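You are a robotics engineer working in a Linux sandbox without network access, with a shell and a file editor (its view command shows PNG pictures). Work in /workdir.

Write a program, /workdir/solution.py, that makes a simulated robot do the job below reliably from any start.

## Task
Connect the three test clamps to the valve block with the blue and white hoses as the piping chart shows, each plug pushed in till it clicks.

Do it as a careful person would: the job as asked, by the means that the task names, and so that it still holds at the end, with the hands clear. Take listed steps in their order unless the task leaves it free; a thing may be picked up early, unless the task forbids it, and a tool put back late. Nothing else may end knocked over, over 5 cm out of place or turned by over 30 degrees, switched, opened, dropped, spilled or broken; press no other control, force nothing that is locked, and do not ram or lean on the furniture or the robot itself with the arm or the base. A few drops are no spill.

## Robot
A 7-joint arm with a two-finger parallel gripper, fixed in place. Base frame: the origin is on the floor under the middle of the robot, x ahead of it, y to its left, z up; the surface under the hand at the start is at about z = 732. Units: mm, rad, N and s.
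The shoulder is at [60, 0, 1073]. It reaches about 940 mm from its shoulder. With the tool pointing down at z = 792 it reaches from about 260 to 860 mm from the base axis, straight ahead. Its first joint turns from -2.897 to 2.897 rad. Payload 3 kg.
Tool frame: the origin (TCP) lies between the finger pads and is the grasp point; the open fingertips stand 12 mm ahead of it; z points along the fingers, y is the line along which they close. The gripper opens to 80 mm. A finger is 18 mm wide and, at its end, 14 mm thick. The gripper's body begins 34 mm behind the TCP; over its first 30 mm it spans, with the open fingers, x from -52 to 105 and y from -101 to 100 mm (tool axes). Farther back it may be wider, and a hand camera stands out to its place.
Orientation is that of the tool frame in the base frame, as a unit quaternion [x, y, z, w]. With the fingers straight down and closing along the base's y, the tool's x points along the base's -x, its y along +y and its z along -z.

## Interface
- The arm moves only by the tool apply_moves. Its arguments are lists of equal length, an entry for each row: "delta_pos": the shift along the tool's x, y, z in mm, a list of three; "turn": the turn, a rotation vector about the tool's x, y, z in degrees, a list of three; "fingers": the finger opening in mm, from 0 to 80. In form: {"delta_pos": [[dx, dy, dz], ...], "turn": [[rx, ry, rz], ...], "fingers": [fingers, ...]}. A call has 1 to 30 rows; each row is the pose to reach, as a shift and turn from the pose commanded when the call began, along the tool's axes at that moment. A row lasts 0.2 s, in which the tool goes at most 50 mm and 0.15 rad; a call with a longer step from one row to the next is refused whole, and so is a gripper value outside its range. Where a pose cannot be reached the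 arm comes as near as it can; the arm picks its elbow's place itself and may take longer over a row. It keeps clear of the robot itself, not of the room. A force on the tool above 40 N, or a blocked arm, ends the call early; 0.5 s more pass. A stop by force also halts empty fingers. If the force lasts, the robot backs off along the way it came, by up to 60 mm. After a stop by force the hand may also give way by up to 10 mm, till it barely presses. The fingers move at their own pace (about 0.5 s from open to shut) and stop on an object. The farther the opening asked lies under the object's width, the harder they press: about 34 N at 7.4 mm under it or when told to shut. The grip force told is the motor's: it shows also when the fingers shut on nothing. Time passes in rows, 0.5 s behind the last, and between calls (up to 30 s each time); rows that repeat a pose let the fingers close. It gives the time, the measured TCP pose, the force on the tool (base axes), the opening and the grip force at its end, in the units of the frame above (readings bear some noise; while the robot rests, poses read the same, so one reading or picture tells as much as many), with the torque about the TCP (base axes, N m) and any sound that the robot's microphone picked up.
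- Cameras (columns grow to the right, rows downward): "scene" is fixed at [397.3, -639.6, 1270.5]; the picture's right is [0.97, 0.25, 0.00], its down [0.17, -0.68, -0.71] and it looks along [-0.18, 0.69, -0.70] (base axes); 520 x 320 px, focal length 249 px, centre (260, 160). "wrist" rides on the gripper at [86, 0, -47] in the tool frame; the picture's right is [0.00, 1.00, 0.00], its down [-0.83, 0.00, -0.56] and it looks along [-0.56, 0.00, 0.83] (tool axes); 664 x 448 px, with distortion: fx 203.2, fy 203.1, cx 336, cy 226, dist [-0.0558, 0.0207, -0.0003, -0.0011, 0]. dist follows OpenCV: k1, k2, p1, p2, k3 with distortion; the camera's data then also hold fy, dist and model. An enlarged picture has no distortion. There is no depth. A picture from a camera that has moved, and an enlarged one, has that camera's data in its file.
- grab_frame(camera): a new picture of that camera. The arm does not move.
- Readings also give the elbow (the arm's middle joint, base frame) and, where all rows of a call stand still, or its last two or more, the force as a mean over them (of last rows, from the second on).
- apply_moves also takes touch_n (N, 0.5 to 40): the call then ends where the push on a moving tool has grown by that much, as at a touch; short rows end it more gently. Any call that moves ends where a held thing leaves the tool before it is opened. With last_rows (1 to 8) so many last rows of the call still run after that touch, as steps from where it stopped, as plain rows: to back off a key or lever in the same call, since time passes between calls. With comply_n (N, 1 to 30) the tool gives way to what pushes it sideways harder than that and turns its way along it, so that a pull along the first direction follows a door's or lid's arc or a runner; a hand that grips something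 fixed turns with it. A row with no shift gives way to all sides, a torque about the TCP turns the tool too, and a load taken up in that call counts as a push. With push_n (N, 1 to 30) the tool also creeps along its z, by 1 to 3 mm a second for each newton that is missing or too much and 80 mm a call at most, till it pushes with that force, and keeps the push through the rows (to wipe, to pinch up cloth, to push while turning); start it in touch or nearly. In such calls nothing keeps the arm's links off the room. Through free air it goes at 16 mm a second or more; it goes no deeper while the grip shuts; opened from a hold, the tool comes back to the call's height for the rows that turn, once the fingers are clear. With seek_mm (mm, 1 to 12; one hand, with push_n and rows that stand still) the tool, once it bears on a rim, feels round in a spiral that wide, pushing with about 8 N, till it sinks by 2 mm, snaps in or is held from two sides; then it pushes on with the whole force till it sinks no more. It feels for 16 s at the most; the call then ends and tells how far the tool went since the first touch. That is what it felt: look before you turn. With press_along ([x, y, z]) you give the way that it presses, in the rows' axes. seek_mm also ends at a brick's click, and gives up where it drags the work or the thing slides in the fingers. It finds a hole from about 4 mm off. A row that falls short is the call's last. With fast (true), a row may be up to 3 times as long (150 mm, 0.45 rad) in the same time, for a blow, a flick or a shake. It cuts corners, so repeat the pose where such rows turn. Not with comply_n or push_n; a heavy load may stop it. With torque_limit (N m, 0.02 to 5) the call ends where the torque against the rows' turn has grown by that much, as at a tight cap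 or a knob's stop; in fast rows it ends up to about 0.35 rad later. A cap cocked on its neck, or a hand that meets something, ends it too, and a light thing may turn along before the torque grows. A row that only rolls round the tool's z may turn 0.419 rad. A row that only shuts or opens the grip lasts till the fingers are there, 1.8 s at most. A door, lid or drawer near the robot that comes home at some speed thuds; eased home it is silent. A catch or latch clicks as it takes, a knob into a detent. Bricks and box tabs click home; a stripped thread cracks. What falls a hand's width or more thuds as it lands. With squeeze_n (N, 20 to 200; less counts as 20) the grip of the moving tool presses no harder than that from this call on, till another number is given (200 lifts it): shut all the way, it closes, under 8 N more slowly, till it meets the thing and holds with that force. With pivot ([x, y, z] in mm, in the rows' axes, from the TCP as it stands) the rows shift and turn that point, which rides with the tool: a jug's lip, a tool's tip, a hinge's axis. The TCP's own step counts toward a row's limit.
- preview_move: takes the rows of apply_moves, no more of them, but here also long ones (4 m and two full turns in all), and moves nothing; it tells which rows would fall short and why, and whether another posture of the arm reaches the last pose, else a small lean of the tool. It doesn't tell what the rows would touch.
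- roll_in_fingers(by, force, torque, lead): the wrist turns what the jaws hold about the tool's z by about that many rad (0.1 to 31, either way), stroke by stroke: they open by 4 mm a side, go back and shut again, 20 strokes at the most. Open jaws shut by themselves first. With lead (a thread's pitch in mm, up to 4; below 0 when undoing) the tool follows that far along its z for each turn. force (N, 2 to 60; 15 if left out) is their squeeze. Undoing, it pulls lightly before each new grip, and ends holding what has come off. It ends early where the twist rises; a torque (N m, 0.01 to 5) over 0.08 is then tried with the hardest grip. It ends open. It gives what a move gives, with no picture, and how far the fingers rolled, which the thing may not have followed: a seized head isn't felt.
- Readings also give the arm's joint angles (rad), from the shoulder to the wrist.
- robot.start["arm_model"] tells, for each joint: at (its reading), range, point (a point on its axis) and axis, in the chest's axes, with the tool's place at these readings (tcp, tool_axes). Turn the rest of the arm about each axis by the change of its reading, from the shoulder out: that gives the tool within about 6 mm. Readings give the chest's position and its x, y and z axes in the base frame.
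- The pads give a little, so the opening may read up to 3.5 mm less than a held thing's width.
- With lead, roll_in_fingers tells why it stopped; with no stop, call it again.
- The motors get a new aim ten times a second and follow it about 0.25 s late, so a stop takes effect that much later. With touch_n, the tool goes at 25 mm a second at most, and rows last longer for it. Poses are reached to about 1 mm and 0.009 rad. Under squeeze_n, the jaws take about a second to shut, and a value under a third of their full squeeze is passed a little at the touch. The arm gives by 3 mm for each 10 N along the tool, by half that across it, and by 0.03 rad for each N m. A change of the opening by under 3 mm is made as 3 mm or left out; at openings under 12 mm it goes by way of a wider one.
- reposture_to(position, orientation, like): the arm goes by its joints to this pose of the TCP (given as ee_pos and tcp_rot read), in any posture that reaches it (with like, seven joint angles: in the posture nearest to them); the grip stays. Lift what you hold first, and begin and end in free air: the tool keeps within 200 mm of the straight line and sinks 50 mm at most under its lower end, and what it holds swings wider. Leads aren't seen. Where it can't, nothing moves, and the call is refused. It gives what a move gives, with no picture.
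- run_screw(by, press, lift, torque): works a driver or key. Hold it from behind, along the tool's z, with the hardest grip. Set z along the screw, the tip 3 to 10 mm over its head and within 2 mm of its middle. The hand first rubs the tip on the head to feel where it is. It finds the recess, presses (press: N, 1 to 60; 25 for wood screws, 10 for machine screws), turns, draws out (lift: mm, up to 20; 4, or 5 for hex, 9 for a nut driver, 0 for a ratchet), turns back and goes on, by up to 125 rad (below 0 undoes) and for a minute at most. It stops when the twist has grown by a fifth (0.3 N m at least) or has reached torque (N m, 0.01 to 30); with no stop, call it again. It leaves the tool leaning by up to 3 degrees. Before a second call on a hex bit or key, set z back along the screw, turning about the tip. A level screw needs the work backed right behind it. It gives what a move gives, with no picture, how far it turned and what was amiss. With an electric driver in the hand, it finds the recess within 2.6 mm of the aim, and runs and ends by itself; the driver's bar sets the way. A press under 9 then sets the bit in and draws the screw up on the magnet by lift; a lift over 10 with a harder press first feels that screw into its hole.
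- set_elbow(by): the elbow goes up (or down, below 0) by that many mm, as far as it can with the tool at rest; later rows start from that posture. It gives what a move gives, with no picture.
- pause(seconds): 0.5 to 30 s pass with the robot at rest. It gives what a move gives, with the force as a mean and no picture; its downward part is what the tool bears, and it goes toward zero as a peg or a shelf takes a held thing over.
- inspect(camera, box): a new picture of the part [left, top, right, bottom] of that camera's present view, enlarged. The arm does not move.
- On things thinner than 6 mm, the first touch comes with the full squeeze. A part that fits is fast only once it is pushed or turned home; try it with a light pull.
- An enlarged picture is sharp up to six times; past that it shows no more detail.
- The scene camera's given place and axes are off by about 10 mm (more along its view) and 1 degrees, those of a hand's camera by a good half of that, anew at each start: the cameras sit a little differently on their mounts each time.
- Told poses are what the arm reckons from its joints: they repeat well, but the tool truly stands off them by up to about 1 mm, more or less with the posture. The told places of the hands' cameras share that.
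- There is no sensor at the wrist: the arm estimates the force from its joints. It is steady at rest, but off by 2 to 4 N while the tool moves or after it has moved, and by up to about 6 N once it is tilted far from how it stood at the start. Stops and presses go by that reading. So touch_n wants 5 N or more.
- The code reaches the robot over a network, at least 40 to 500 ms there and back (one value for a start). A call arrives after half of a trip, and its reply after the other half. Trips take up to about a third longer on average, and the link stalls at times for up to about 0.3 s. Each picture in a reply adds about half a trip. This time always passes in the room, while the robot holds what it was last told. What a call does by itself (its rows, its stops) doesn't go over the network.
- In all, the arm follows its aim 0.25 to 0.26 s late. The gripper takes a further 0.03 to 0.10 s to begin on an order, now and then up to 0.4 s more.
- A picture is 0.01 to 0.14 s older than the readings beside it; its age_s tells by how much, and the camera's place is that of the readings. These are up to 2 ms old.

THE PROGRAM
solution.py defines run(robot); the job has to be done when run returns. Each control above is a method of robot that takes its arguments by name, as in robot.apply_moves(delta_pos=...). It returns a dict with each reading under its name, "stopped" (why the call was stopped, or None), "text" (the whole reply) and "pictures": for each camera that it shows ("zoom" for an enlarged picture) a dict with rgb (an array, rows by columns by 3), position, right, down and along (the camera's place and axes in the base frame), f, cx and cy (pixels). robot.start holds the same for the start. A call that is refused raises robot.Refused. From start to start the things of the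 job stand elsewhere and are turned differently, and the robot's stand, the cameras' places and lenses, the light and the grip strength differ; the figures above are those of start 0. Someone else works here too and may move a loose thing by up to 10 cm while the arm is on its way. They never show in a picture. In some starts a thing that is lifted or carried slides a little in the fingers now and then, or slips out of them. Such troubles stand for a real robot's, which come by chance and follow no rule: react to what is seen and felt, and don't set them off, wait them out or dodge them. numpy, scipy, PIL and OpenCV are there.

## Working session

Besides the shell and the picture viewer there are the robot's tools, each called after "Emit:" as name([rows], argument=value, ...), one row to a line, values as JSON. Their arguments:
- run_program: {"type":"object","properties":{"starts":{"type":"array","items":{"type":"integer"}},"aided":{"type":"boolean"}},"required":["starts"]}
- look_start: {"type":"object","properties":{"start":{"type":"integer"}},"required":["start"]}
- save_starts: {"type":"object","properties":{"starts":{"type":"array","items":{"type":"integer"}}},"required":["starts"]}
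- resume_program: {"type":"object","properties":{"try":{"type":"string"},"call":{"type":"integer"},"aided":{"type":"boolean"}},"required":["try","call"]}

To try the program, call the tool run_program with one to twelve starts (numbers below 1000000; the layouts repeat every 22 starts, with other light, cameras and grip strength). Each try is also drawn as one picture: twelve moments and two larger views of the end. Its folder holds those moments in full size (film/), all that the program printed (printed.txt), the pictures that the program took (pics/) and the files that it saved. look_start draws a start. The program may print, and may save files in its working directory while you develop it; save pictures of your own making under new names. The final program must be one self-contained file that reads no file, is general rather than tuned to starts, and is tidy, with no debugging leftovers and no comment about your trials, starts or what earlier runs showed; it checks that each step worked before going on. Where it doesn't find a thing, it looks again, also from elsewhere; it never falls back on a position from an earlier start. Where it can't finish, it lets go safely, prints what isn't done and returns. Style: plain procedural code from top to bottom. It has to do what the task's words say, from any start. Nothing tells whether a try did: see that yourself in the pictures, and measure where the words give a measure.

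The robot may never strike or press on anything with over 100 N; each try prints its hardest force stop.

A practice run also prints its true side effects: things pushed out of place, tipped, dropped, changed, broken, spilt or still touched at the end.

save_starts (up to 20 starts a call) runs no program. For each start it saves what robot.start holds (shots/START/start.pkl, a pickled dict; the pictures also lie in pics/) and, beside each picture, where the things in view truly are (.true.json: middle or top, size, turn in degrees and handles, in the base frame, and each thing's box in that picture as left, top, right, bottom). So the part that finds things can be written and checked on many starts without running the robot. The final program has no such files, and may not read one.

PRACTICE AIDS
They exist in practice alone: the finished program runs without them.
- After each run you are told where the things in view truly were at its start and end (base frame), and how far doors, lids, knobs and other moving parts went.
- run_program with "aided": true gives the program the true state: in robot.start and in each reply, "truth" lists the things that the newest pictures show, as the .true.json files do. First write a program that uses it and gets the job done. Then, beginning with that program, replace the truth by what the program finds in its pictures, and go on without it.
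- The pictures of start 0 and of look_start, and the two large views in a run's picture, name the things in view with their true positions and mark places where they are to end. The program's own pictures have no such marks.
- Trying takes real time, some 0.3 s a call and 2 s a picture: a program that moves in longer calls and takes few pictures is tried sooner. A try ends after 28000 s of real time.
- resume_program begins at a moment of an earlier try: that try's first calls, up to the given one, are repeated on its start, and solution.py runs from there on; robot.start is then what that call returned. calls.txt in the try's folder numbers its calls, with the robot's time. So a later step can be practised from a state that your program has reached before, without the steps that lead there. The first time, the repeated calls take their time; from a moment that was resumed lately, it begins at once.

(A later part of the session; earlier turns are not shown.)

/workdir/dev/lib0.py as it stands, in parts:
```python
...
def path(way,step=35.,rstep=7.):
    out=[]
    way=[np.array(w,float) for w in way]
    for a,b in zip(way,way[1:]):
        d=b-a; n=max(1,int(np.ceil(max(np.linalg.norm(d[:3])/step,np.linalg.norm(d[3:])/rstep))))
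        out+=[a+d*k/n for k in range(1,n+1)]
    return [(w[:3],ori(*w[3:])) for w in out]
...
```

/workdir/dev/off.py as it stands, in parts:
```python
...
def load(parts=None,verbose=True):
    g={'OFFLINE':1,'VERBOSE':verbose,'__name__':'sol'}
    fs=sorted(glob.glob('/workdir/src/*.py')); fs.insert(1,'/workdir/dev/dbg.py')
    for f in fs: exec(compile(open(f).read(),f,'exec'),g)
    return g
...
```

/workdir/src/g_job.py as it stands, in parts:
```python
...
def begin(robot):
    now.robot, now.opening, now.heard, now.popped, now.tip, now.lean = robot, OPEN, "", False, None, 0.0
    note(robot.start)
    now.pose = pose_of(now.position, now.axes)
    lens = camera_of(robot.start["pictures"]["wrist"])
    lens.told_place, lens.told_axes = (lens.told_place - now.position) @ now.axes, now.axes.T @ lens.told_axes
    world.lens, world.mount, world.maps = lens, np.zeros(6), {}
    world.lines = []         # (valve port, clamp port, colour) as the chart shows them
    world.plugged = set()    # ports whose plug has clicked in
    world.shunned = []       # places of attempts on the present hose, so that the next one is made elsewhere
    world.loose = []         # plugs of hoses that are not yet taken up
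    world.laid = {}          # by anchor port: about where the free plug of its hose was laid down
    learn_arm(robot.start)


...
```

Emit:
run_program(starts=[880,882,884,885,887,889,891,892,894,895,897,899])

```text
start 880: the program ran to its end; ended at 848 s after 349 calls; force stops 0; side effects: none; picture: runs/049_start880/film.png
truly, at the start (base frame, mm): blue test hose middle [443.0, 248.0, 724.0]; blue hose plug middle [557.0, 248.0, 728.0], turned 170.0 degrees; blue hose plug middle [549.0, 207.0, 728.0], turned 170.0 degrees; blue test hose middle [443.0, 411.0, 725.0]; blue hose plug middle [542.0, 467.0, 728.0], turned -162.0 degrees; blue hose plug middle [554.0, 429.0, 729.0], turned -62.0 degrees; blue test hose middle [706.0, -250.0, 729.0]; blue hose plug middle [807.0, -201.0, 728.0], turned 162.0 degrees; blue hose plug middle [793.0, -241.0, 728.0], turned 156.0 degrees; white test hose middle [575.0, 394.0, 724.0]; white hose plug middle [677.0, 344.0, 728.0], turned 144.0 degrees; white hose plug middle [652.0, 310.0, 728.0], turned 144.0 degrees; white test hose middle [579.0, -260.0, 724.0]; white hose plug middle [688.0, -227.0, 728.0], turned -172.0 degrees; white hose plug middle [692.0, -268.0, 728.0], turned -176.0 degrees; white test hose middle [641.0, -385.0, 724.0]
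truly, at the end (base frame, mm): blue test hose middle [576.0, 104.0, 875.0]; blue hose plug middle [488.0, 142.0, 794.0], turned -115.0 degrees; blue hose plug middle [622.0, 24.0, 783.0], turned -120.0 degrees; blue test hose middle [590.0, 36.0, 825.0]; blue hose plug middle [622.0, 124.0, 783.0], turned 167.0 degrees; blue hose plug middle [488.0, 24.0, 794.0], turned 101.0 degrees; blue test hose middle [561.0, -36.0, 849.0]; blue hose plug middle [488.0, -94.0, 794.0], turned -170.0 degrees; blue hose plug middle [622.0, -76.0, 783.0], turned -87.0 degrees; white test hose middle [546.0, 66.0, 876.0]; white hose plug middle [622.0, 76.0, 783.0], turned -60.0 degrees; white hose plug middle [488.0, -24.0, 794.0], turned -106.0 degrees; white test hose middle [561.0, -94.0, 885.0]; white hose plug middle [622.0, -124.0, 783.0], turned -31.0 degrees; white hose plug middle [488.0, -142.0, 794.0], turned -151.0 degrees; white test hose middle [540.0, 45.0, 867.0]
All six hoses are connected.

start 882: the program ran to its end; ended at 1525 s after 534 calls; force stops 0; side effects: none; picture: runs/049_start882/film.png
truly, at the start (base frame, mm): blue test hose middle [175.0, 673.0, 732.0]; blue hose plug middle [258.0, 747.0, 728.0], turned -149.0 degrees; blue hose plug middle [280.0, 711.0, 728.0], turned -150.0 degrees; blue test hose middle [152.0, 751.0, 724.0]; blue hose plug middle [227.0, 836.0, 728.0], turned -142.0 degrees; blue hose plug middle [253.0, 803.0, 728.0], turned -142.0 degrees; blue test hose middle [519.0, 193.0, 724.0]; blue hose plug middle [573.0, 293.0, 728.0], turned -129.0 degrees; blue hose plug middle [605.0, 267.0, 728.0], turned -130.0 degrees; white test hose middle [108.0, 609.0, 724.0]; white hose plug middle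 [166.0, 706.0, 728.0], turned -132.0 degrees; white hose plug middle [197.0, 678.0, 728.0], turned -131.0 degrees; white test hose middle [394.0, 218.0, 724.0]; white hose plug middle [481.0, 294.0, 728.0], turned -157.0 degrees; white hose plug middle [498.0, 255.0, 728.0], turned -157.0 degrees; white test hose middle [611.0, 225.0, 724.0]
truly, at the end (base frame, mm): blue test hose middle [316.0, 362.0, 801.0]; blue hose plug middle [306.0, 314.0, 794.0], turned -28.0 degrees; blue hose plug middle [387.0, 422.0, 783.0], turned 20.0 degrees; blue test hose middle [197.0, 474.0, 826.0]; blue hose plug middle [246.0, 562.0, 783.0], turned -12.0 degrees; blue hose plug middle [223.0, 397.0, 794.0], turned -25.0 degrees; blue test hose middle [227.0, 533.0, 842.0]; blue hose plug middle [317.0, 492.0, 783.0], turned 39.0 degrees; blue hose plug middle [139.0, 481.0, 795.0], turned -100.0 degrees; white test hose middle [389.0, 347.0, 891.0]; white hose plug middle [340.0, 280.0, 794.0], turned -101.0 degrees; white hose plug middle [421.0, 388.0, 783.0], turned -171.0 degrees; white test hose middle [308.0, 436.0, 808.0]; white hose plug middle [256.0, 364.0, 794.0], turned -70.0 degrees; white hose plug middle [280.0, 529.0, 783.0], turned -2.0 degrees; white test hose middle [250.0, 400.0, 853.0]
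1B to Y IN: the plug was held up or lost on its way; trying again
2A to X OUT: the plug was taken badly; trying again
2A to X OUT: the plug was taken badly; trying again
2A to X OUT: the plug is not where it was seen; trying again
2A to X OUT: the plug was taken badly; trying again
2A to X OUT: the fingers met something beside the plug; trying again
2A to X OUT: the fingers met something beside the plug; trying again
All six hoses are connected.

start 884: the program ran to its end; ended at 1228 s after 473 calls; force stops 1, the hardest at 44 N; side effects: none; picture: runs/049_start884/film.png
truly, at the start (base frame, mm): blue test hose middle [420.0, 295.0, 724.0]; blue hose plug middle [531.0, 320.0, 728.0], turned -178.0 degrees; blue hose plug middle [532.0, 278.0, 728.0], turned -178.0 degrees; blue test hose middle [282.0, 491.0, 724.0]; blue hose plug middle [396.0, 483.0, 728.0], turned 165.0 degrees; blue hose plug middle [385.0, 442.0, 728.0], turned 165.0 degrees; blue test hose middle [394.0, -277.0, 724.0]; blue hose plug middle [507.0, -263.0, 728.0], turned 177.0 degrees; blue hose plug middle [505.0, -305.0, 728.0], turned 177.0 degrees; white test hose middle [493.0, 380.0, 724.0]; white hose plug middle [607.0, 384.0, 728.0], turned 171.0 degrees; white hose plug middle [600.0, 342.0, 728.0], turned 171.0 degrees; white test hose middle [317.0, -169.0, 724.0]; white hose plug middle [434.0, -177.0, 728.0], turned 152.0 degrees; white hose plug middle [414.0, -213.0, 728.0], turned 151.0 degrees; white test hose middle [390.0, -410.0, 724.0]
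truly, at the end (base frame, mm): blue test hose middle [447.0, 172.0, 834.0]; blue hose plug middle [338.0, 192.0, 794.0], turned -115.0 degrees; blue hose plug middle [472.0, 74.0, 783.0], turned -165.0 degrees; blue test hose middle [386.0, 138.0, 866.0]; blue hose plug middle [472.0, 174.0, 783.0], turned -59.0 degrees; blue hose plug middle [338.0, 74.0, 794.0], turned -35.0 degrees; blue test hose middle [368.0, -74.0, 798.0]; blue hose plug middle [338.0, -44.0, 794.0], turned -92.0 degrees; blue hose plug middle [472.0, -26.0, 783.0], turned -133.0 degrees; white test hose middle [375.0, 128.0, 841.0]; white hose plug middle [338.0, 26.0, 794.0], turned -42.0 degrees; white hose plug middle [472.0, 126.0, 783.0], turned -114.0 degrees; white test hose middle [407.0, -56.0, 879.0]; white hose plug middle [338.0, -92.0, 794.0], turned -13.0 degrees; white hose plug middle [472.0, -74.0, 783.0], turned -105.0 degrees; white test hose middle [389.0, 96.0, 871.0]
2A to X OUT: the plug does not sit well in the fingers; trying again
3A to Z OUT: the plug was held up or lost over port 3A; trying again
All six hoses are connected.

start 885: the program ran to its end; ended at 1122 s after 414 calls; force stops 0; side effects: none; picture: runs/049_start885/film.png
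truly, at the start (base frame, mm): blue test hose middle [523.0, 298.0, 724.0]; blue hose plug middle [577.0, 259.0, 728.0], turned -161.0 degrees; blue hose plug middle [587.0, 218.0, 728.0], turned -168.0 degrees; blue test hose middle [362.0, 516.0, 724.0]; blue hose plug middle [468.0, 557.0, 728.0], turned -170.0 degrees; blue hose plug middle [475.0, 515.0, 728.0], turned -171.0 degrees; blue test hose middle [344.0, -205.0, 724.0]; blue hose plug middle [457.0, -208.0, 728.0], turned 168.0 degrees; blue hose plug middle [449.0, -249.0, 728.0], turned 168.0 degrees; white test hose middle [471.0, 469.0, 724.0]; white hose plug middle [587.0, 451.0, 728.0], turned 142.0 degrees; white hose plug middle [561.0, 418.0, 728.0], turned 141.0 degrees; white test hose middle [474.0, -103.0, 724.0]; white hose plug middle [583.0, -76.0, 728.0], turned 152.0 degrees; white hose plug middle [562.0, -112.0, 728.0], turned 148.0 degrees; white test hose middle [326.0, -391.0, 724.0]
truly, at the end (base frame, mm): blue test hose middle [431.0, 221.0, 827.0]; blue hose plug middle [338.0, 242.0, 794.0], turned -154.0 degrees; blue hose plug middle [472.0, 124.0, 783.0], turned 65.0 degrees; blue test hose middle [356.0, 199.0, 829.0]; blue hose plug middle [472.0, 224.0, 783.0], turned -43.0 degrees; blue hose plug middle [337.0, 123.0, 801.0], turned -38.0 degrees; blue test hose middle [400.0, -38.0, 814.0]; blue hose plug middle [472.0, 24.0, 783.0], turned 30.0 degrees; blue hose plug middle [338.0, 6.0, 794.0], turned 25.0 degrees; white test hose middle [421.0, 115.0, 839.0]; white hose plug middle [472.0, 176.0, 783.0], turned -109.0 degrees; white hose plug middle [338.0, 76.0, 794.0], turned 140.0 degrees; white test hose middle [408.0, 21.0, 839.0]; white hose plug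 middle [338.0, -42.0, 794.0], turned 104.0 degrees; white hose plug middle [472.0, -24.0, 783.0], turned -102.0 degrees; white test hose middle [398.0, 149.0, 876.0]
1B to Y IN: the plug was taken badly; trying again
All six hoses are connected.

start 887: the program ran to its end; ended at 1295 s after 455 calls; force stops 0; side effects: none; picture: runs/049_start887/film.png
truly, at the start (base frame, mm): blue test hose middle [212.0, 630.0, 732.0]; blue hose plug middle [319.0, 651.0, 728.0], turned -166.0 degrees; blue hose plug middle [326.0, 610.0, 728.0], turned -168.0 degrees; blue test hose middle [-103.0, 735.0, 724.0]; blue hose plug middle [-13.0, 805.0, 728.0], turned -153.0 degrees; blue hose plug middle [6.0, 768.0, 728.0], turned -153.0 degrees; blue test hose middle [502.0, 322.0, 724.0]; blue hose plug middle [545.0, 430.0, 728.0], turned -139.0 degrees; blue hose plug middle [573.0, 399.0, 728.0], turned -139.0 degrees; white test hose middle [135.0, 600.0, 724.0]; white hose plug middle [172.0, 707.0, 728.0], turned -120.0 degrees; white hose plug middle [208.0, 686.0, 728.0], turned -121.0 degrees; white test hose middle [355.0, 199.0, 724.0]; white hose plug middle [437.0, 282.0, 728.0], turned -170.0 degrees; white hose plug middle [447.0, 241.0, 728.0], turned -167.0 degrees; white test hose middle [611.0, 194.0, 724.0]
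truly, at the end (base frame, mm): blue test hose middle [232.0, 512.0, 864.0]; blue hose plug middle [139.0, 481.0, 794.0], turned -72.0 degrees; blue hose plug middle [317.0, 492.0, 783.0], turned -116.0 degrees; blue test hose middle [271.0, 474.0, 806.0]; blue hose plug middle [222.0, 397.0, 794.0], turned -26.0 degrees; blue hose plug middle [246.0, 563.0, 783.0], turned -15.0 degrees; blue test hose middle [293.0, 396.0, 827.0]; blue hose plug middle [305.0, 314.0, 794.0], turned -5.0 degrees; blue hose plug middle [388.0, 421.0, 783.0], turned -58.0 degrees; white test hose middle [214.0, 450.0, 847.0]; white hose plug middle [280.0, 529.0, 783.0], turned -16.0 degrees; white hose plug middle [256.0, 364.0, 794.0], turned -27.0 degrees; white test hose middle [341.0, 359.0, 871.0]; white hose plug middle [422.0, 387.0, 783.0], turned 15.0 degrees; white hose plug middle [340.0, 280.0, 794.0], turned -105.0 degrees; white test hose middle [263.0, 453.0, 880.0]
2B to X IN: the plug has shifted in the fingers; trying again
3A to Z OUT: the fingers did not close on a hose; trying again
All six hoses are connected.

start 889: the program ran to its end; ended at 1158 s after 430 calls; force stops 0; side effects: none; picture: runs/049_start889/film.png
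truly, at the start (base frame, mm): blue test hose middle [424.0, 402.0, 724.0]; blue hose plug middle [537.0, 396.0, 728.0], turned 166.0 degrees; blue hose plug middle [527.0, 356.0, 728.0], turned 166.0 degrees; blue test hose middle [515.0, 527.0, 724.0]; blue hose plug middle [626.0, 528.0, 728.0], turned 175.0 degrees; blue hose plug middle [623.0, 487.0, 728.0], turned 175.0 degrees; blue test hose middle [317.0, -175.0, 724.0]; blue hose plug middle [429.0, -157.0, 728.0], turned 178.0 degrees; blue hose plug middle [428.0, -199.0, 728.0], turned 178.0 degrees; white test hose middle [412.0, 493.0, 724.0]; white hose plug middle [525.0, 485.0, 728.0], turned 165.0 degrees; white hose plug middle [514.0, 444.0, 728.0], turned 165.0 degrees; white test hose middle [373.0, -86.0, 724.0]; white hose plug middle [484.0, -67.0, 728.0], turned 179.0 degrees; white hose plug middle [484.0, -109.0, 728.0], turned 179.0 degrees; white test hose middle [444.0, -299.0, 724.0]
truly, at the end (base frame, mm): blue test hose middle [435.0, 266.0, 863.0]; blue hose plug middle [338.0, 292.0, 794.0], turned -111.0 degrees; blue hose plug middle [472.0, 174.0, 783.0], turned -107.0 degrees; blue test hose middle [390.0, 276.0, 857.0]; blue hose plug middle [472.0, 274.0, 783.0], turned -59.0 degrees; blue hose plug middle [338.0, 174.0, 794.0], turned -115.0 degrees; blue test hose middle [395.0, 35.0, 865.0]; blue hose plug middle [472.0, 74.0, 783.0], turned 17.0 degrees; blue hose plug middle [338.0, 56.0, 794.0], turned -32.0 degrees; white test hose middle [384.0, 213.0, 874.0]; white hose plug middle [471.0, 226.0, 783.0], turned -103.0 degrees; white hose plug middle [338.0, 126.0, 794.0], turned -113.0 degrees; white test hose middle [417.0, 28.0, 884.0]; white hose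 plug middle [338.0, 8.0, 794.0], turned -15.0 degrees; white hose plug middle [472.0, 26.0, 783.0], turned -104.0 degrees; white test hose middle [401.0, 206.0, 878.0]
1B to Y IN: the plug was taken badly; trying again
1B to Y IN: the plug was taken badly; trying again
3A to Z OUT: the fingers met something beside the plug; trying again
All six hoses are connected.

start 891: the program ran to its end; ended at 2895 s after 1128 calls; force stops 0; side effects: none; picture: runs/049_start891/film.png
truly, at the start (base frame, mm): blue test hose middle [286.0, 565.0, 729.0]; blue hose plug middle [338.0, 640.0, 728.0], turned -21.0 degrees; blue hose plug middle [389.0, 537.0, 728.0], turned -80.0 degrees; blue test hose middle [21.0, 599.0, 724.0]; blue hose plug middle [35.0, 711.0, 728.0], turned -108.0 degrees; blue hose plug middle [75.0, 699.0, 728.0], turned -108.0 degrees; blue test hose middle [664.0, 232.0, 724.0]; blue hose plug middle [672.0, 346.0, 728.0], turned -105.0 degrees; blue hose plug middle [713.0, 335.0, 728.0], turned -105.0 degrees; white test hose middle [144.0, 607.0, 724.0]; white hose plug middle [240.0, 667.0, 728.0], turned -159.0 degrees; white hose plug middle [255.0, 628.0, 728.0], turned -159.0 degrees; white test hose middle [481.0, 127.0, 724.0]; white hose plug middle [534.0, 227.0, 728.0], turned -129.0 degrees; white hose plug middle [567.0, 200.0, 728.0], turned -129.0 degrees; white test hose middle [628.0, -50.0, 724.0]
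truly, at the end (base frame, mm): blue test hose middle [546.0, 375.0, 750.0]; blue hose plug middle [446.0, 380.0, 775.0], turned -67.0 degrees; blue hose plug middle [622.0, 311.0, 728.0], turned -28.0 degrees; blue test hose middle [338.0, 388.0, 784.0]; blue hose plug middle [293.0, 326.0, 794.0], turned 34.0 degrees; blue hose plug middle [317.0, 492.0, 783.0], turned -10.0 degrees; blue test hose middle [291.0, 432.0, 888.0]; blue hose plug middle [209.0, 410.0, 794.0], turned 9.0 degrees; blue hose plug middle [388.0, 421.0, 783.0], turned 149.0 degrees; white test hose middle [274.0, 389.0, 831.0]; white hose plug middle [351.0, 458.0, 784.0], turned -60.0 degrees; white hose plug middle [327.0, 292.0, 795.0], turned -79.0 degrees; white test hose middle [481.0, 127.0, 724.0]; white hose plug middle [534.0, 227.0, 728.0], turned -129.0 degrees; white hose plug middle [567.0, 200.0, 728.0], turned -129.0 degrees; white test hose middle [319.0, 393.0, 874.0]
2A to X OUT: the hose could not be moved aside; trying again
2A to X OUT: the fingers did not close on a hose; trying again
2A to X OUT: the hose from port X OUT could not be lifted out; trying again
2A to X OUT: the plug did not click into port X OUT; trying again
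3A to Z OUT: no blue hose was found that can be taken; trying again
3A to Z OUT: no blue hose was found that can be taken; trying again
3A to Z OUT: no blue hose was found that can be taken; trying again
3A to Z OUT: no blue hose was found that can be taken; trying again
3A to Z OUT: no blue hose was found that can be taken; trying again
3A to Z OUT: no blue hose was found that can be taken; trying again
3A to Z OUT: no blue hose was found that can be taken; trying again
3A to Z OUT: no blue hose was found that can be taken; trying again
3A to Z OUT: no blue hose was found that can be taken; trying again
3A to Z OUT: no blue hose was found that can be taken; trying again
3A to Z OUT: no blue hose was found that can be taken; trying again
3A to Z OUT: no blue hose was found that can be taken; trying again
3A to Z OUT: no blue hose was found that can be taken; trying again
3A to Z OUT: no blue hose was found that can be taken; trying again
3A to Z OUT: no blue hose was found that can be taken; trying again
3A to Z OUT: no blue hose was found that can be taken; trying again
3A to Z OUT: no blue hose was found that can be taken; trying again
3A to Z OUT: no blue hose was found that can be taken; trying again
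3A to Z OUT: the plug does not sit well in the fingers; trying again
3A to Z OUT: no blue hose was found that can be taken; trying again
3A to Z OUT: no blue hose was found that can be taken; trying again
3A to Z OUT: no blue hose was found that can be taken; trying again
3A to Z OUT: no blue hose was found that can be taken; trying again
3A to Z OUT: no blue hose was found that can be taken; trying again
3A to Z OUT: no blue hose was found that can be taken; trying again
3A to Z OUT: no blue hose was found that can be taken; trying again
3A to Z OUT: no blue hose was found that can be taken; trying again
3A to Z OUT: no blue hose was found that can be taken; trying again
3A to Z OUT: no blue hose was found that can be taken; trying again
3A to Z OUT: no blue hose was found that can be taken; trying again
3A to Z OUT: no blue hose was found that can be taken; trying again
Not connected: 3A to Z OUT, 3B to Z IN

start 892: the program ran to its end; ended at 1223 s after 426 calls; force stops 0; side effects: none; picture: runs/049_start892/film.png
truly, at the start (base frame, mm): blue test hose middle [438.0, 332.0, 724.0]; blue hose plug middle [487.0, 455.0, 729.0], turned -69.0 degrees; blue hose plug middle [565.0, 303.0, 728.0], turned -156.0 degrees; blue test hose middle [458.0, 491.0, 724.0]; blue hose plug middle [570.0, 514.0, 728.0], turned -179.0 degrees; blue hose plug middle [570.0, 472.0, 728.0], turned 179.0 degrees; blue test hose middle [520.0, -277.0, 724.0]; blue hose plug middle [616.0, -216.0, 728.0], turned -158.0 degrees; blue hose plug middle [632.0, -255.0, 728.0], turned -158.0 degrees; white test hose middle [560.0, 369.0, 724.0]; white hose plug middle [654.0, 432.0, 728.0], turned -157.0 degrees; white hose plug middle [671.0, 394.0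, 728.0], turned -156.0 degrees; white test hose middle [373.0, -127.0, 724.0]; white hose plug middle [487.0, -127.0, 728.0], turned 169.0 degrees; white hose plug middle [479.0, -169.0, 728.0], turned 169.0 degrees; white test hose middle [415.0, -302.0, 726.0]
truly, at the end (base frame, mm): blue test hose middle [505.0, 126.0, 826.0]; blue hose plug middle [522.0, 224.0, 783.0], turned -122.0 degrees; blue hose plug middle [389.0, 124.0, 794.0], turned -119.0 degrees; blue test hose middle [444.0, 186.0, 868.0]; blue hose plug middle [522.0, 124.0, 783.0], turned -59.0 degrees; blue hose plug middle [388.0, 242.0, 794.0], turned -110.0 degrees; blue test hose middle [457.0, -17.0, 871.0]; blue hose plug middle [522.0, 24.0, 783.0], turned 87.0 degrees; blue hose plug middle [388.0, 6.0, 794.0], turned -18.0 degrees; white test hose middle [417.0, 178.0, 837.0]; white hose plug middle [522.0, 176.0, 783.0], turned -30.0 degrees; white hose plug middle [388.0, 76.0, 794.0], turned -130.0 degrees; white test hose middle [470.0, -18.0, 884.0]; white hose plug middle [388.0, -42.0, 794.0], turned -44.0 degrees; white hose plug middle [522.0, -24.0, 783.0], turned -105.0 degrees; white test hose middle [446.0, 153.0, 876.0]
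1A to Y OUT: the plug slipped out; trying again
1B to Y IN: the plug was taken badly; trying again
1B to Y IN: the plug was taken badly; trying again
All six hoses are connected.

start 894: the program ran to its end; ended at 1204 s after 481 calls; force stops 2, the hardest at 40 N; side effects: none; picture: runs/049_start894/film.png
truly, at the start (base frame, mm): blue test hose middle [477.0, 323.0, 724.0]; blue hose plug middle [579.0, 366.0, 728.0], turned -162.0 degrees; blue hose plug middle [592.0, 326.0, 728.0], turned -160.0 degrees; blue test hose middle [468.0, 505.0, 724.0]; blue hose plug middle [582.0, 499.0, 728.0], turned 166.0 degrees; blue hose plug middle [572.0, 458.0, 728.0], turned 166.0 degrees; blue test hose middle [428.0, -273.0, 726.0]; blue hose plug middle [515.0, -200.0, 728.0], turned -115.0 degrees; blue hose plug middle [536.0, -237.0, 728.0], turned -148.0 degrees; white test hose middle [546.0, 367.0, 725.0]; white hose plug middle [657.0, 375.0, 728.0], turned 178.0 degrees; white hose plug middle [656.0, 333.0, 728.0], turned 174.0 degrees; white test hose middle [573.0, -106.0, 725.0]; white hose plug middle [624.0, -16.0, 728.0], turned 176.0 degrees; white hose plug middle [610.0, -46.0, 728.0], turned 5.0 degrees; white test hose middle [392.0, -290.0, 727.0]
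truly, at the end (base frame, mm): blue test hose middle [471.0, 205.0, 873.0]; blue hose plug middle [388.0, 242.0, 794.0], turned -100.0 degrees; blue hose plug middle [522.0, 124.0, 783.0], turned -174.0 degrees; blue test hose middle [477.0, 118.0, 801.0]; blue hose plug middle [388.0, 124.0, 795.0], turned -73.0 degrees; blue hose plug middle [522.0, 224.0, 783.0], turned -52.0 degrees; blue test hose middle [466.0, 64.0, 872.0]; blue hose plug middle [388.0, 6.0, 794.0], turned -123.0 degrees; blue hose plug middle [522.0, 24.0, 783.0], turned 89.0 degrees; white test hose middle [503.0, 88.0, 829.0]; white hose plug middle [522.0, 176.0, 783.0], turned -118.0 degrees; white hose plug middle [388.0, 76.0, 794.0], turned -41.0 degrees; white test hose middle [437.0, -104.0, 822.0]; white hose plug middle [522.0, -24.0, 783.0], turned 31.0 degrees; white hose plug middle [388.0, -43.0, 794.0], turned -102.0 degrees; white test hose middle [448.0, 149.0, 875.0]
2A to X OUT: the plug was taken badly; trying again
2A to X OUT: the plug was taken badly; trying again
3B to Z IN: the plug was taken badly; trying again
All six hoses are connected.

start 895: the program ran to its end; ended at 1145 s after 447 calls; force stops 1, the hardest at 40 N; side effects: none; picture: runs/049_start895/film.png
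truly, at the start (base frame, mm): blue test hose middle [491.0, 209.0, 724.0]; blue hose plug middle [586.0, 234.0, 728.0], turned -136.0 degrees; blue hose plug middle [606.0, 197.0, 728.0], turned -156.0 degrees; blue test hose middle [490.0, 443.0, 724.0]; blue hose plug middle [602.0, 425.0, 728.0], turned 160.0 degrees; blue hose plug middle [588.0, 385.0, 728.0], turned 160.0 degrees; blue test hose middle [480.0, -284.0, 724.0]; blue hose plug middle [593.0, -278.0, 728.0], turned 172.0 degrees; blue hose plug middle [588.0, -320.0, 728.0], turned 172.0 degrees; white test hose middle [569.0, 258.0, 724.0]; white hose plug middle [662.0, 282.0, 728.0], turned -148.0 degrees; white hose plug middle [684.0, 246.0, 728.0], turned -148.0 degrees; white test hose middle [385.0, -292.0, 727.0]; white hose plug middle [484.0, -238.0, 728.0], turned 18.0 degrees; white hose plug middle [497.0, -278.0, 728.0], turned 17.0 degrees; white test hose middle [541.0, -450.0, 724.0]
truly, at the end (base frame, mm): blue test hose middle [493.0, 120.0, 850.0]; blue hose plug middle [388.0, 142.0, 794.0], turned -107.0 degrees; blue hose plug middle [522.0, 24.0, 783.0], turned -80.0 degrees; blue test hose middle [437.0, 133.0, 793.0]; blue hose plug middle [388.0, 24.0, 794.0], turned 4.0 degrees; blue hose plug middle [522.0, 124.0, 783.0], turned -111.0 degrees; blue test hose middle [462.0, -45.0, 884.0]; blue hose plug middle [522.0, -75.0, 783.0], turned -75.0 degrees; blue hose plug middle [388.0, -94.0, 794.0], turned -121.0 degrees; white test hose middle [506.0, -5.0, 845.0]; white hose plug middle [522.0, 76.0, 783.0], turned -120.0 degrees; white hose plug middle [388.0, -24.0, 794.0], turned -70.0 degrees; white test hose middle [458.0, -95.0, 885.0]; white hose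 plug middle [522.0, -124.0, 783.0], turned -31.0 degrees; white hose plug middle [388.0, -142.0, 794.0], turned -123.0 degrees; white test hose middle [480.0, 59.0, 874.0]
1A to Y OUT: the plug slipped out; trying again
2A to X OUT: the plug slipped out; trying again
2A to X OUT: the fingers met something beside the plug; trying again
3A to Z OUT: the plug was taken badly; trying again
All six hoses are connected.

start 897: the program ran to its end; ended at 1481 s after 567 calls; force stops 0; side effects: none; picture: runs/049_start897/film.png
truly, at the start (base frame, mm): blue test hose middle [449.0, 257.0, 724.0]; blue hose plug middle [557.0, 239.0, 728.0], turned 162.0 degrees; blue hose plug middle [550.0, 199.0, 728.0], turned 159.0 degrees; blue test hose middle [453.0, 388.0, 724.0]; blue hose plug middle [529.0, 475.0, 728.0], turned -142.0 degrees; blue hose plug middle [553.0, 441.0, 728.0], turned -144.0 degrees; blue test hose middle [572.0, -314.0, 724.0]; blue hose plug middle [671.0, -259.0, 728.0], turned -161.0 degrees; blue hose plug middle [684.0, -299.0, 728.0], turned -161.0 degrees; white test hose middle [454.0, 269.0, 729.0]; white hose plug middle [538.0, 334.0, 728.0], turned -74.0 degrees; white hose plug middle [576.0, 287.0, 728.0], turned 14.0 degrees; white test hose middle [427.0, -221.0, 724.0]; white hose plug middle [540.0, -200.0, 728.0], turned 176.0 degrees; white hose plug middle [537.0, -241.0, 728.0], turned 176.0 degrees; white test hose middle [493.0, -455.0, 724.0]
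truly, at the end (base frame, mm): blue test hose middle [491.0, 117.0, 845.0]; blue hose plug middle [388.0, 142.0, 794.0], turned -134.0 degrees; blue hose plug middle [522.0, 24.0, 783.0], turned -120.0 degrees; blue test hose middle [426.0, 121.0, 806.0]; blue hose plug middle [388.0, 24.0, 794.0], turned -37.0 degrees; blue hose plug middle [522.0, 124.0, 783.0], turned -104.0 degrees; blue test hose middle [447.0, -90.0, 880.0]; blue hose plug middle [522.0, -76.0, 783.0], turned 32.0 degrees; blue hose plug middle [388.0, -94.0, 794.0], turned -30.0 degrees; white test hose middle [435.0, 62.0, 862.0]; white hose plug middle [522.0, 76.0, 783.0], turned -115.0 degrees; white hose plug middle [388.0, -24.0, 794.0], turned -129.0 degrees; white test hose middle [474.0, -106.0, 884.0]; white hose plug middle [522.0, -124.0, 783.0], turned -29.0 degrees; white hose plug middle [388.0, -142.0, 794.0], turned -134.0 degrees; white test hose middle [483.0, 79.0, 862.0]
1A to Y OUT: the plug was taken badly; trying again
2B to X IN: the plug did not click into port X IN; trying again
2B to X IN: the plug did not click into port X IN; trying again
All six hoses are connected.

start 899: the program ran to its end; ended at 1256 s after 439 calls; force stops 0; side effects: none; picture: runs/049_start899/film.png
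truly, at the start (base frame, mm): blue test hose middle [527.0, 388.0, 727.0]; blue hose plug middle [639.0, 378.0, 728.0], turned 161.0 degrees; blue hose plug middle [626.0, 338.0, 728.0], turned 164.0 degrees; blue test hose middle [546.0, 507.0, 724.0]; blue hose plug middle [659.0, 517.0, 728.0], turned 174.0 degrees; blue hose plug middle [655.0, 475.0, 728.0], turned 174.0 degrees; blue test hose middle [537.0, -219.0, 724.0]; blue hose plug middle [635.0, -160.0, 728.0], turned -160.0 degrees; blue hose plug middle [649.0, -200.0, 728.0], turned -160.0 degrees; white test hose middle [398.0, 374.0, 724.0]; white hose plug middle [485.0, 447.0, 728.0], turned -151.0 degrees; white hose plug middle [505.0, 410.0, 728.0], turned -150.0 degrees; white test hose middle [349.0, -154.0, 724.0]; white hose plug middle [453.0, -108.0, 728.0], turned -167.0 degrees; white hose plug middle [463.0, -149.0, 728.0], turned -167.0 degrees; white test hose middle [593.0, -317.0, 724.0]
truly, at the end (base frame, mm): blue test hose middle [409.0, 204.0, 845.0]; blue hose plug middle [522.0, 224.0, 783.0], turned -64.0 degrees; blue hose plug middle [388.0, 124.0, 794.0], turned -86.0 degrees; blue test hose middle [487.0, 217.0, 858.0]; blue hose plug middle [388.0, 242.0, 794.0], turned -105.0 degrees; blue hose plug middle [522.0, 124.0, 783.0], turned -120.0 degrees; blue test hose middle [458.0, 80.0, 849.0]; blue hose plug middle [522.0, 24.0, 783.0], turned -20.0 degrees; blue hose plug middle [388.0, 6.0, 794.0], turned -49.0 degrees; white test hose middle [416.0, 171.0, 841.0]; white hose plug middle [522.0, 176.0, 783.0], turned -60.0 degrees; white hose plug middle [388.0, 76.0, 794.0], turned -72.0 degrees; white test hose middle [472.0, -30.0, 886.0]; white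 hose plug middle [522.0, -24.0, 783.0], turned 28.0 degrees; white hose plug middle [388.0, -42.0, 794.0], turned 146.0 degrees; white test hose middle [479.0, 159.0, 873.0]
All six hoses are connected.
```

```bash
cd /workdir; R=runs/049_start885; ls $R $R/pics | head -30; ls $R/pics | wc -l; grep -n "inspect\|grab\|repos\|pause" $R/calls.txt | awk '{printf "%s:%s:%s ", $1,$2,substr($4,1,3)}'; echo; head -5 $R/calls.txt
```

```text
runs/049_start885:
calls.txt
film
film.png
pics
printed.txt
solution.py

runs/049_start885/pics:
000_scene.json
000_scene.png
000_wrist.json
000_wrist.png
002_wrist.json
002_wrist.png
004_zoom.json
004_zoom.png
007_zoom.json
007_zoom.png
009_zoom.json
009_zoom.png
012_zoom.json
012_zoom.png
014_zoom.json
014_zoom.png
017_zoom.json
017_zoom.png
020_zoom.json
020_zoom.png
023_zoom.json
178
2:2:2.0:gra 4:4:4.6:ins 6:6:8.8:ins 8:8:12.9:ins 10:10:17.1:ins 12:12:21.4:ins 14:14:26.0:ins 16:16:35.1:ins 19:19:38.2:ins 22:22:41.7:ins 25:25:52.6:ins 36:36:82.2:rep 37:37:82.3:ins 39:39:88.2:ins 42:42:91.3:ins 45:45:94.5:ins 48:48:116.6:ins 59:59:150.2:ins 61:61:157.9:ins 64:64:160.9:ins 67:67:164.4:ins 70:70:175.1:ins 80:80:202.9:rep 81:81:203.2:ins 83:83:209.6:ins 86:86:212.6:ins 90:90:216.9:ins 91:91:218.3:pau 96:96:231.2:ins 107:107:266.9:ins 109:109:273.6:ins 111:111:275.3:ins 114:114:278.4:ins 117:117:281.6:ins 120:120:304.5:ins 129:129:330.0:ins 139:139:355.8:ins 141:141:361.1:ins 144:144:364.1:ins 147:147:367.3:ins 150:150:378.2:ins 160:160:411.8:rep 161:161:412.0:ins 163:163:417.5:ins 169:169:446.8:ins 172:172:455.8:ins 189:189:502.4:rep 190:190:502.6:ins 192:192:510.4:ins 195:195:513.2:ins 198:198:516.4:ins 200:200:538.0:ins 214:214:574.5:rep 215:215:574.8:ins 217:217:580.8:ins 219:219:588.9:ins 222:222:591.9:ins 225:225:595.2:ins 229:229:613.5:ins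 245:245:639.7:pau 249:249:661.2:rep 250:250:661.4:ins 252:252:667.5:ins 255:255:670.5:ins 258:258:673.7:ins 261:261:702.3:ins 272:272:735.6:rep 273:273:735.9:ins 276:276:745.6:ins 279:279:748.6:ins 282:282:751.8:ins 286:286:770.0:ins 297:297:799.7:ins 299:299:805.7:ins 305:305:834.9:ins 308:308:845.3:ins 320:320:876.7:ins 322:322:883.9:ins 325:325:886.9:ins 328:328:890.1:ins 330:330:909.8:ins 336:336:929.6:ins 351:351:969.9:ins 361:361:992.8:ins 363:363:999.5:ins 366:366:1002.6:ins 369:369:1006.1:ins 372:372:1019.3:ins 389:389:1053.7:ins 391:391:1061.2:ins 394:394:1064.3:ins 397:397:1067.5:ins 399:399:1084.9:ins 410:410:1115.4:ins 412:412:1118.7:ins 414:414:1122.0:ins 
1 1.9 s apply_moves
2 2.0 s grab_frame
3 4.4 s apply_moves
4 4.6 s inspect
5 8.4 s apply_moves
```

View /workdir/runs/049_start885/film.png

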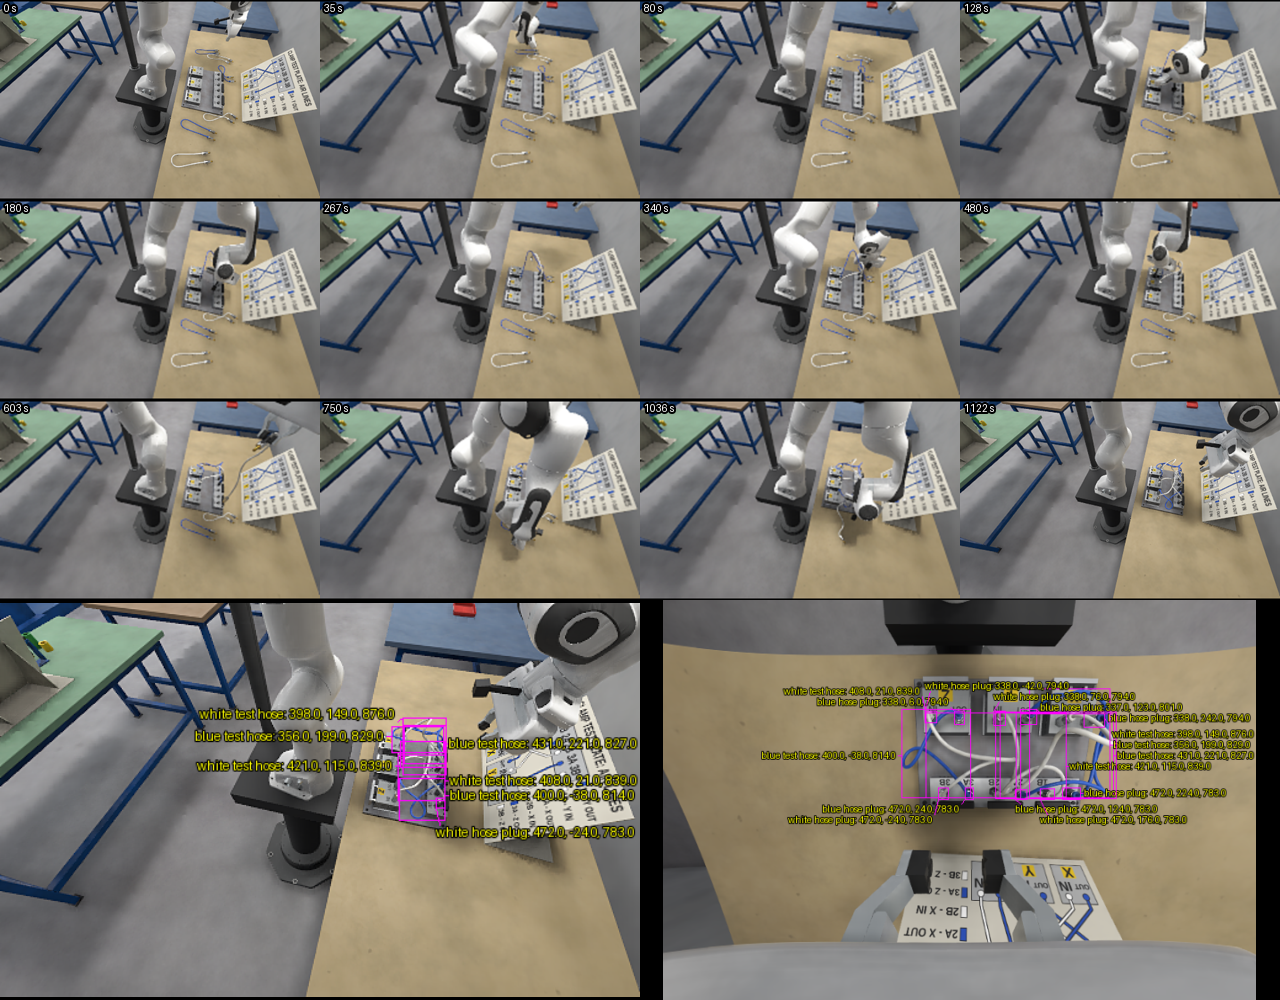

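View /workdir/runs/049_start891/film.png

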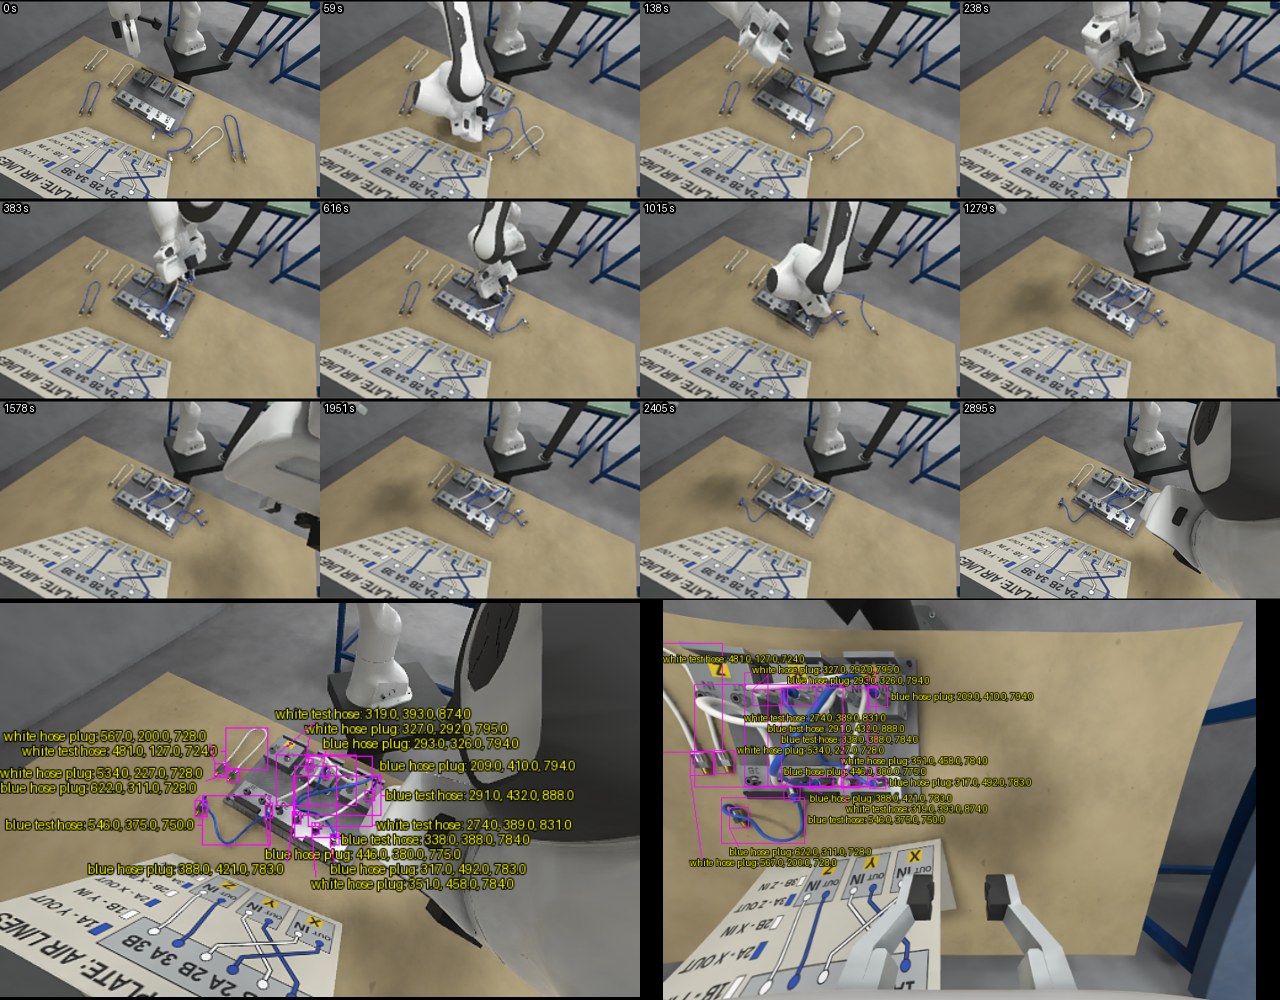

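```bash
cd /workdir; cat > dev/portzoom.py <<'E'
"""portzoom.py run x y z size pics... : the surroundings of a place in each picture of a run"""
import sys,json,cv2,numpy as np,glob,os
run=sys.argv[1]; P=np.array(sys.argv[2:5],float); half=float(sys.argv[5]); ims=[]
for f in sorted(glob.glob(f'runs/{run}/pics/*_zoom.json')):
    d=json.load(open(f)); d=d.get('camera',d) if isinstance(d.get('camera'),dict) else d
    im=cv2.imread(f[:-4]+'png'); l=(P-d['position'])@np.c_[d['right'],d['down'],d['along']]
    if l[2]<60: continue
    u,v=d['cx']+d['f']*l[0]/l[2],d['cy']+d['f']*l[1]/l[2]; r=half*d['f']/l[2]
    if not(0<u<im.shape[1] and 0<v<im.shape[0]): continue
    M=np.array([[r/100,0,u-r],[0,r/100,v-r]]); c=cv2.warpAffine(im,M,(200,200),flags=cv2.WARP_INVERSE_MAP|cv2.INTER_CUBIC)
    cv2.putText(c,os.path.basename(f)[:4].strip('_'),(3,14),0,.5,(0,255,255),1); ims.append(c)
while len(ims)%6: ims.append(ims[0]*0)
cv2.imwrite('v/a.png',np.vstack([np.hstack(ims[k:k+6]) for k in range(0,len(ims),6)]))
E
cat runs/049_start885/pics/004_zoom.json; python3 dev/portzoom.py 049_start885 338 124 795 45
```

```text
{"position": [430.9, 92.5, 1084.7], "right": [0.0064, 1.0, -0.001], "down": [0.9623, -0.0064, -0.272], "along": [-0.272, 0.0008, -0.9623], "f": 574.0, "cx": 332.5, "cy": 108.2, "age_s": 0.078}
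```

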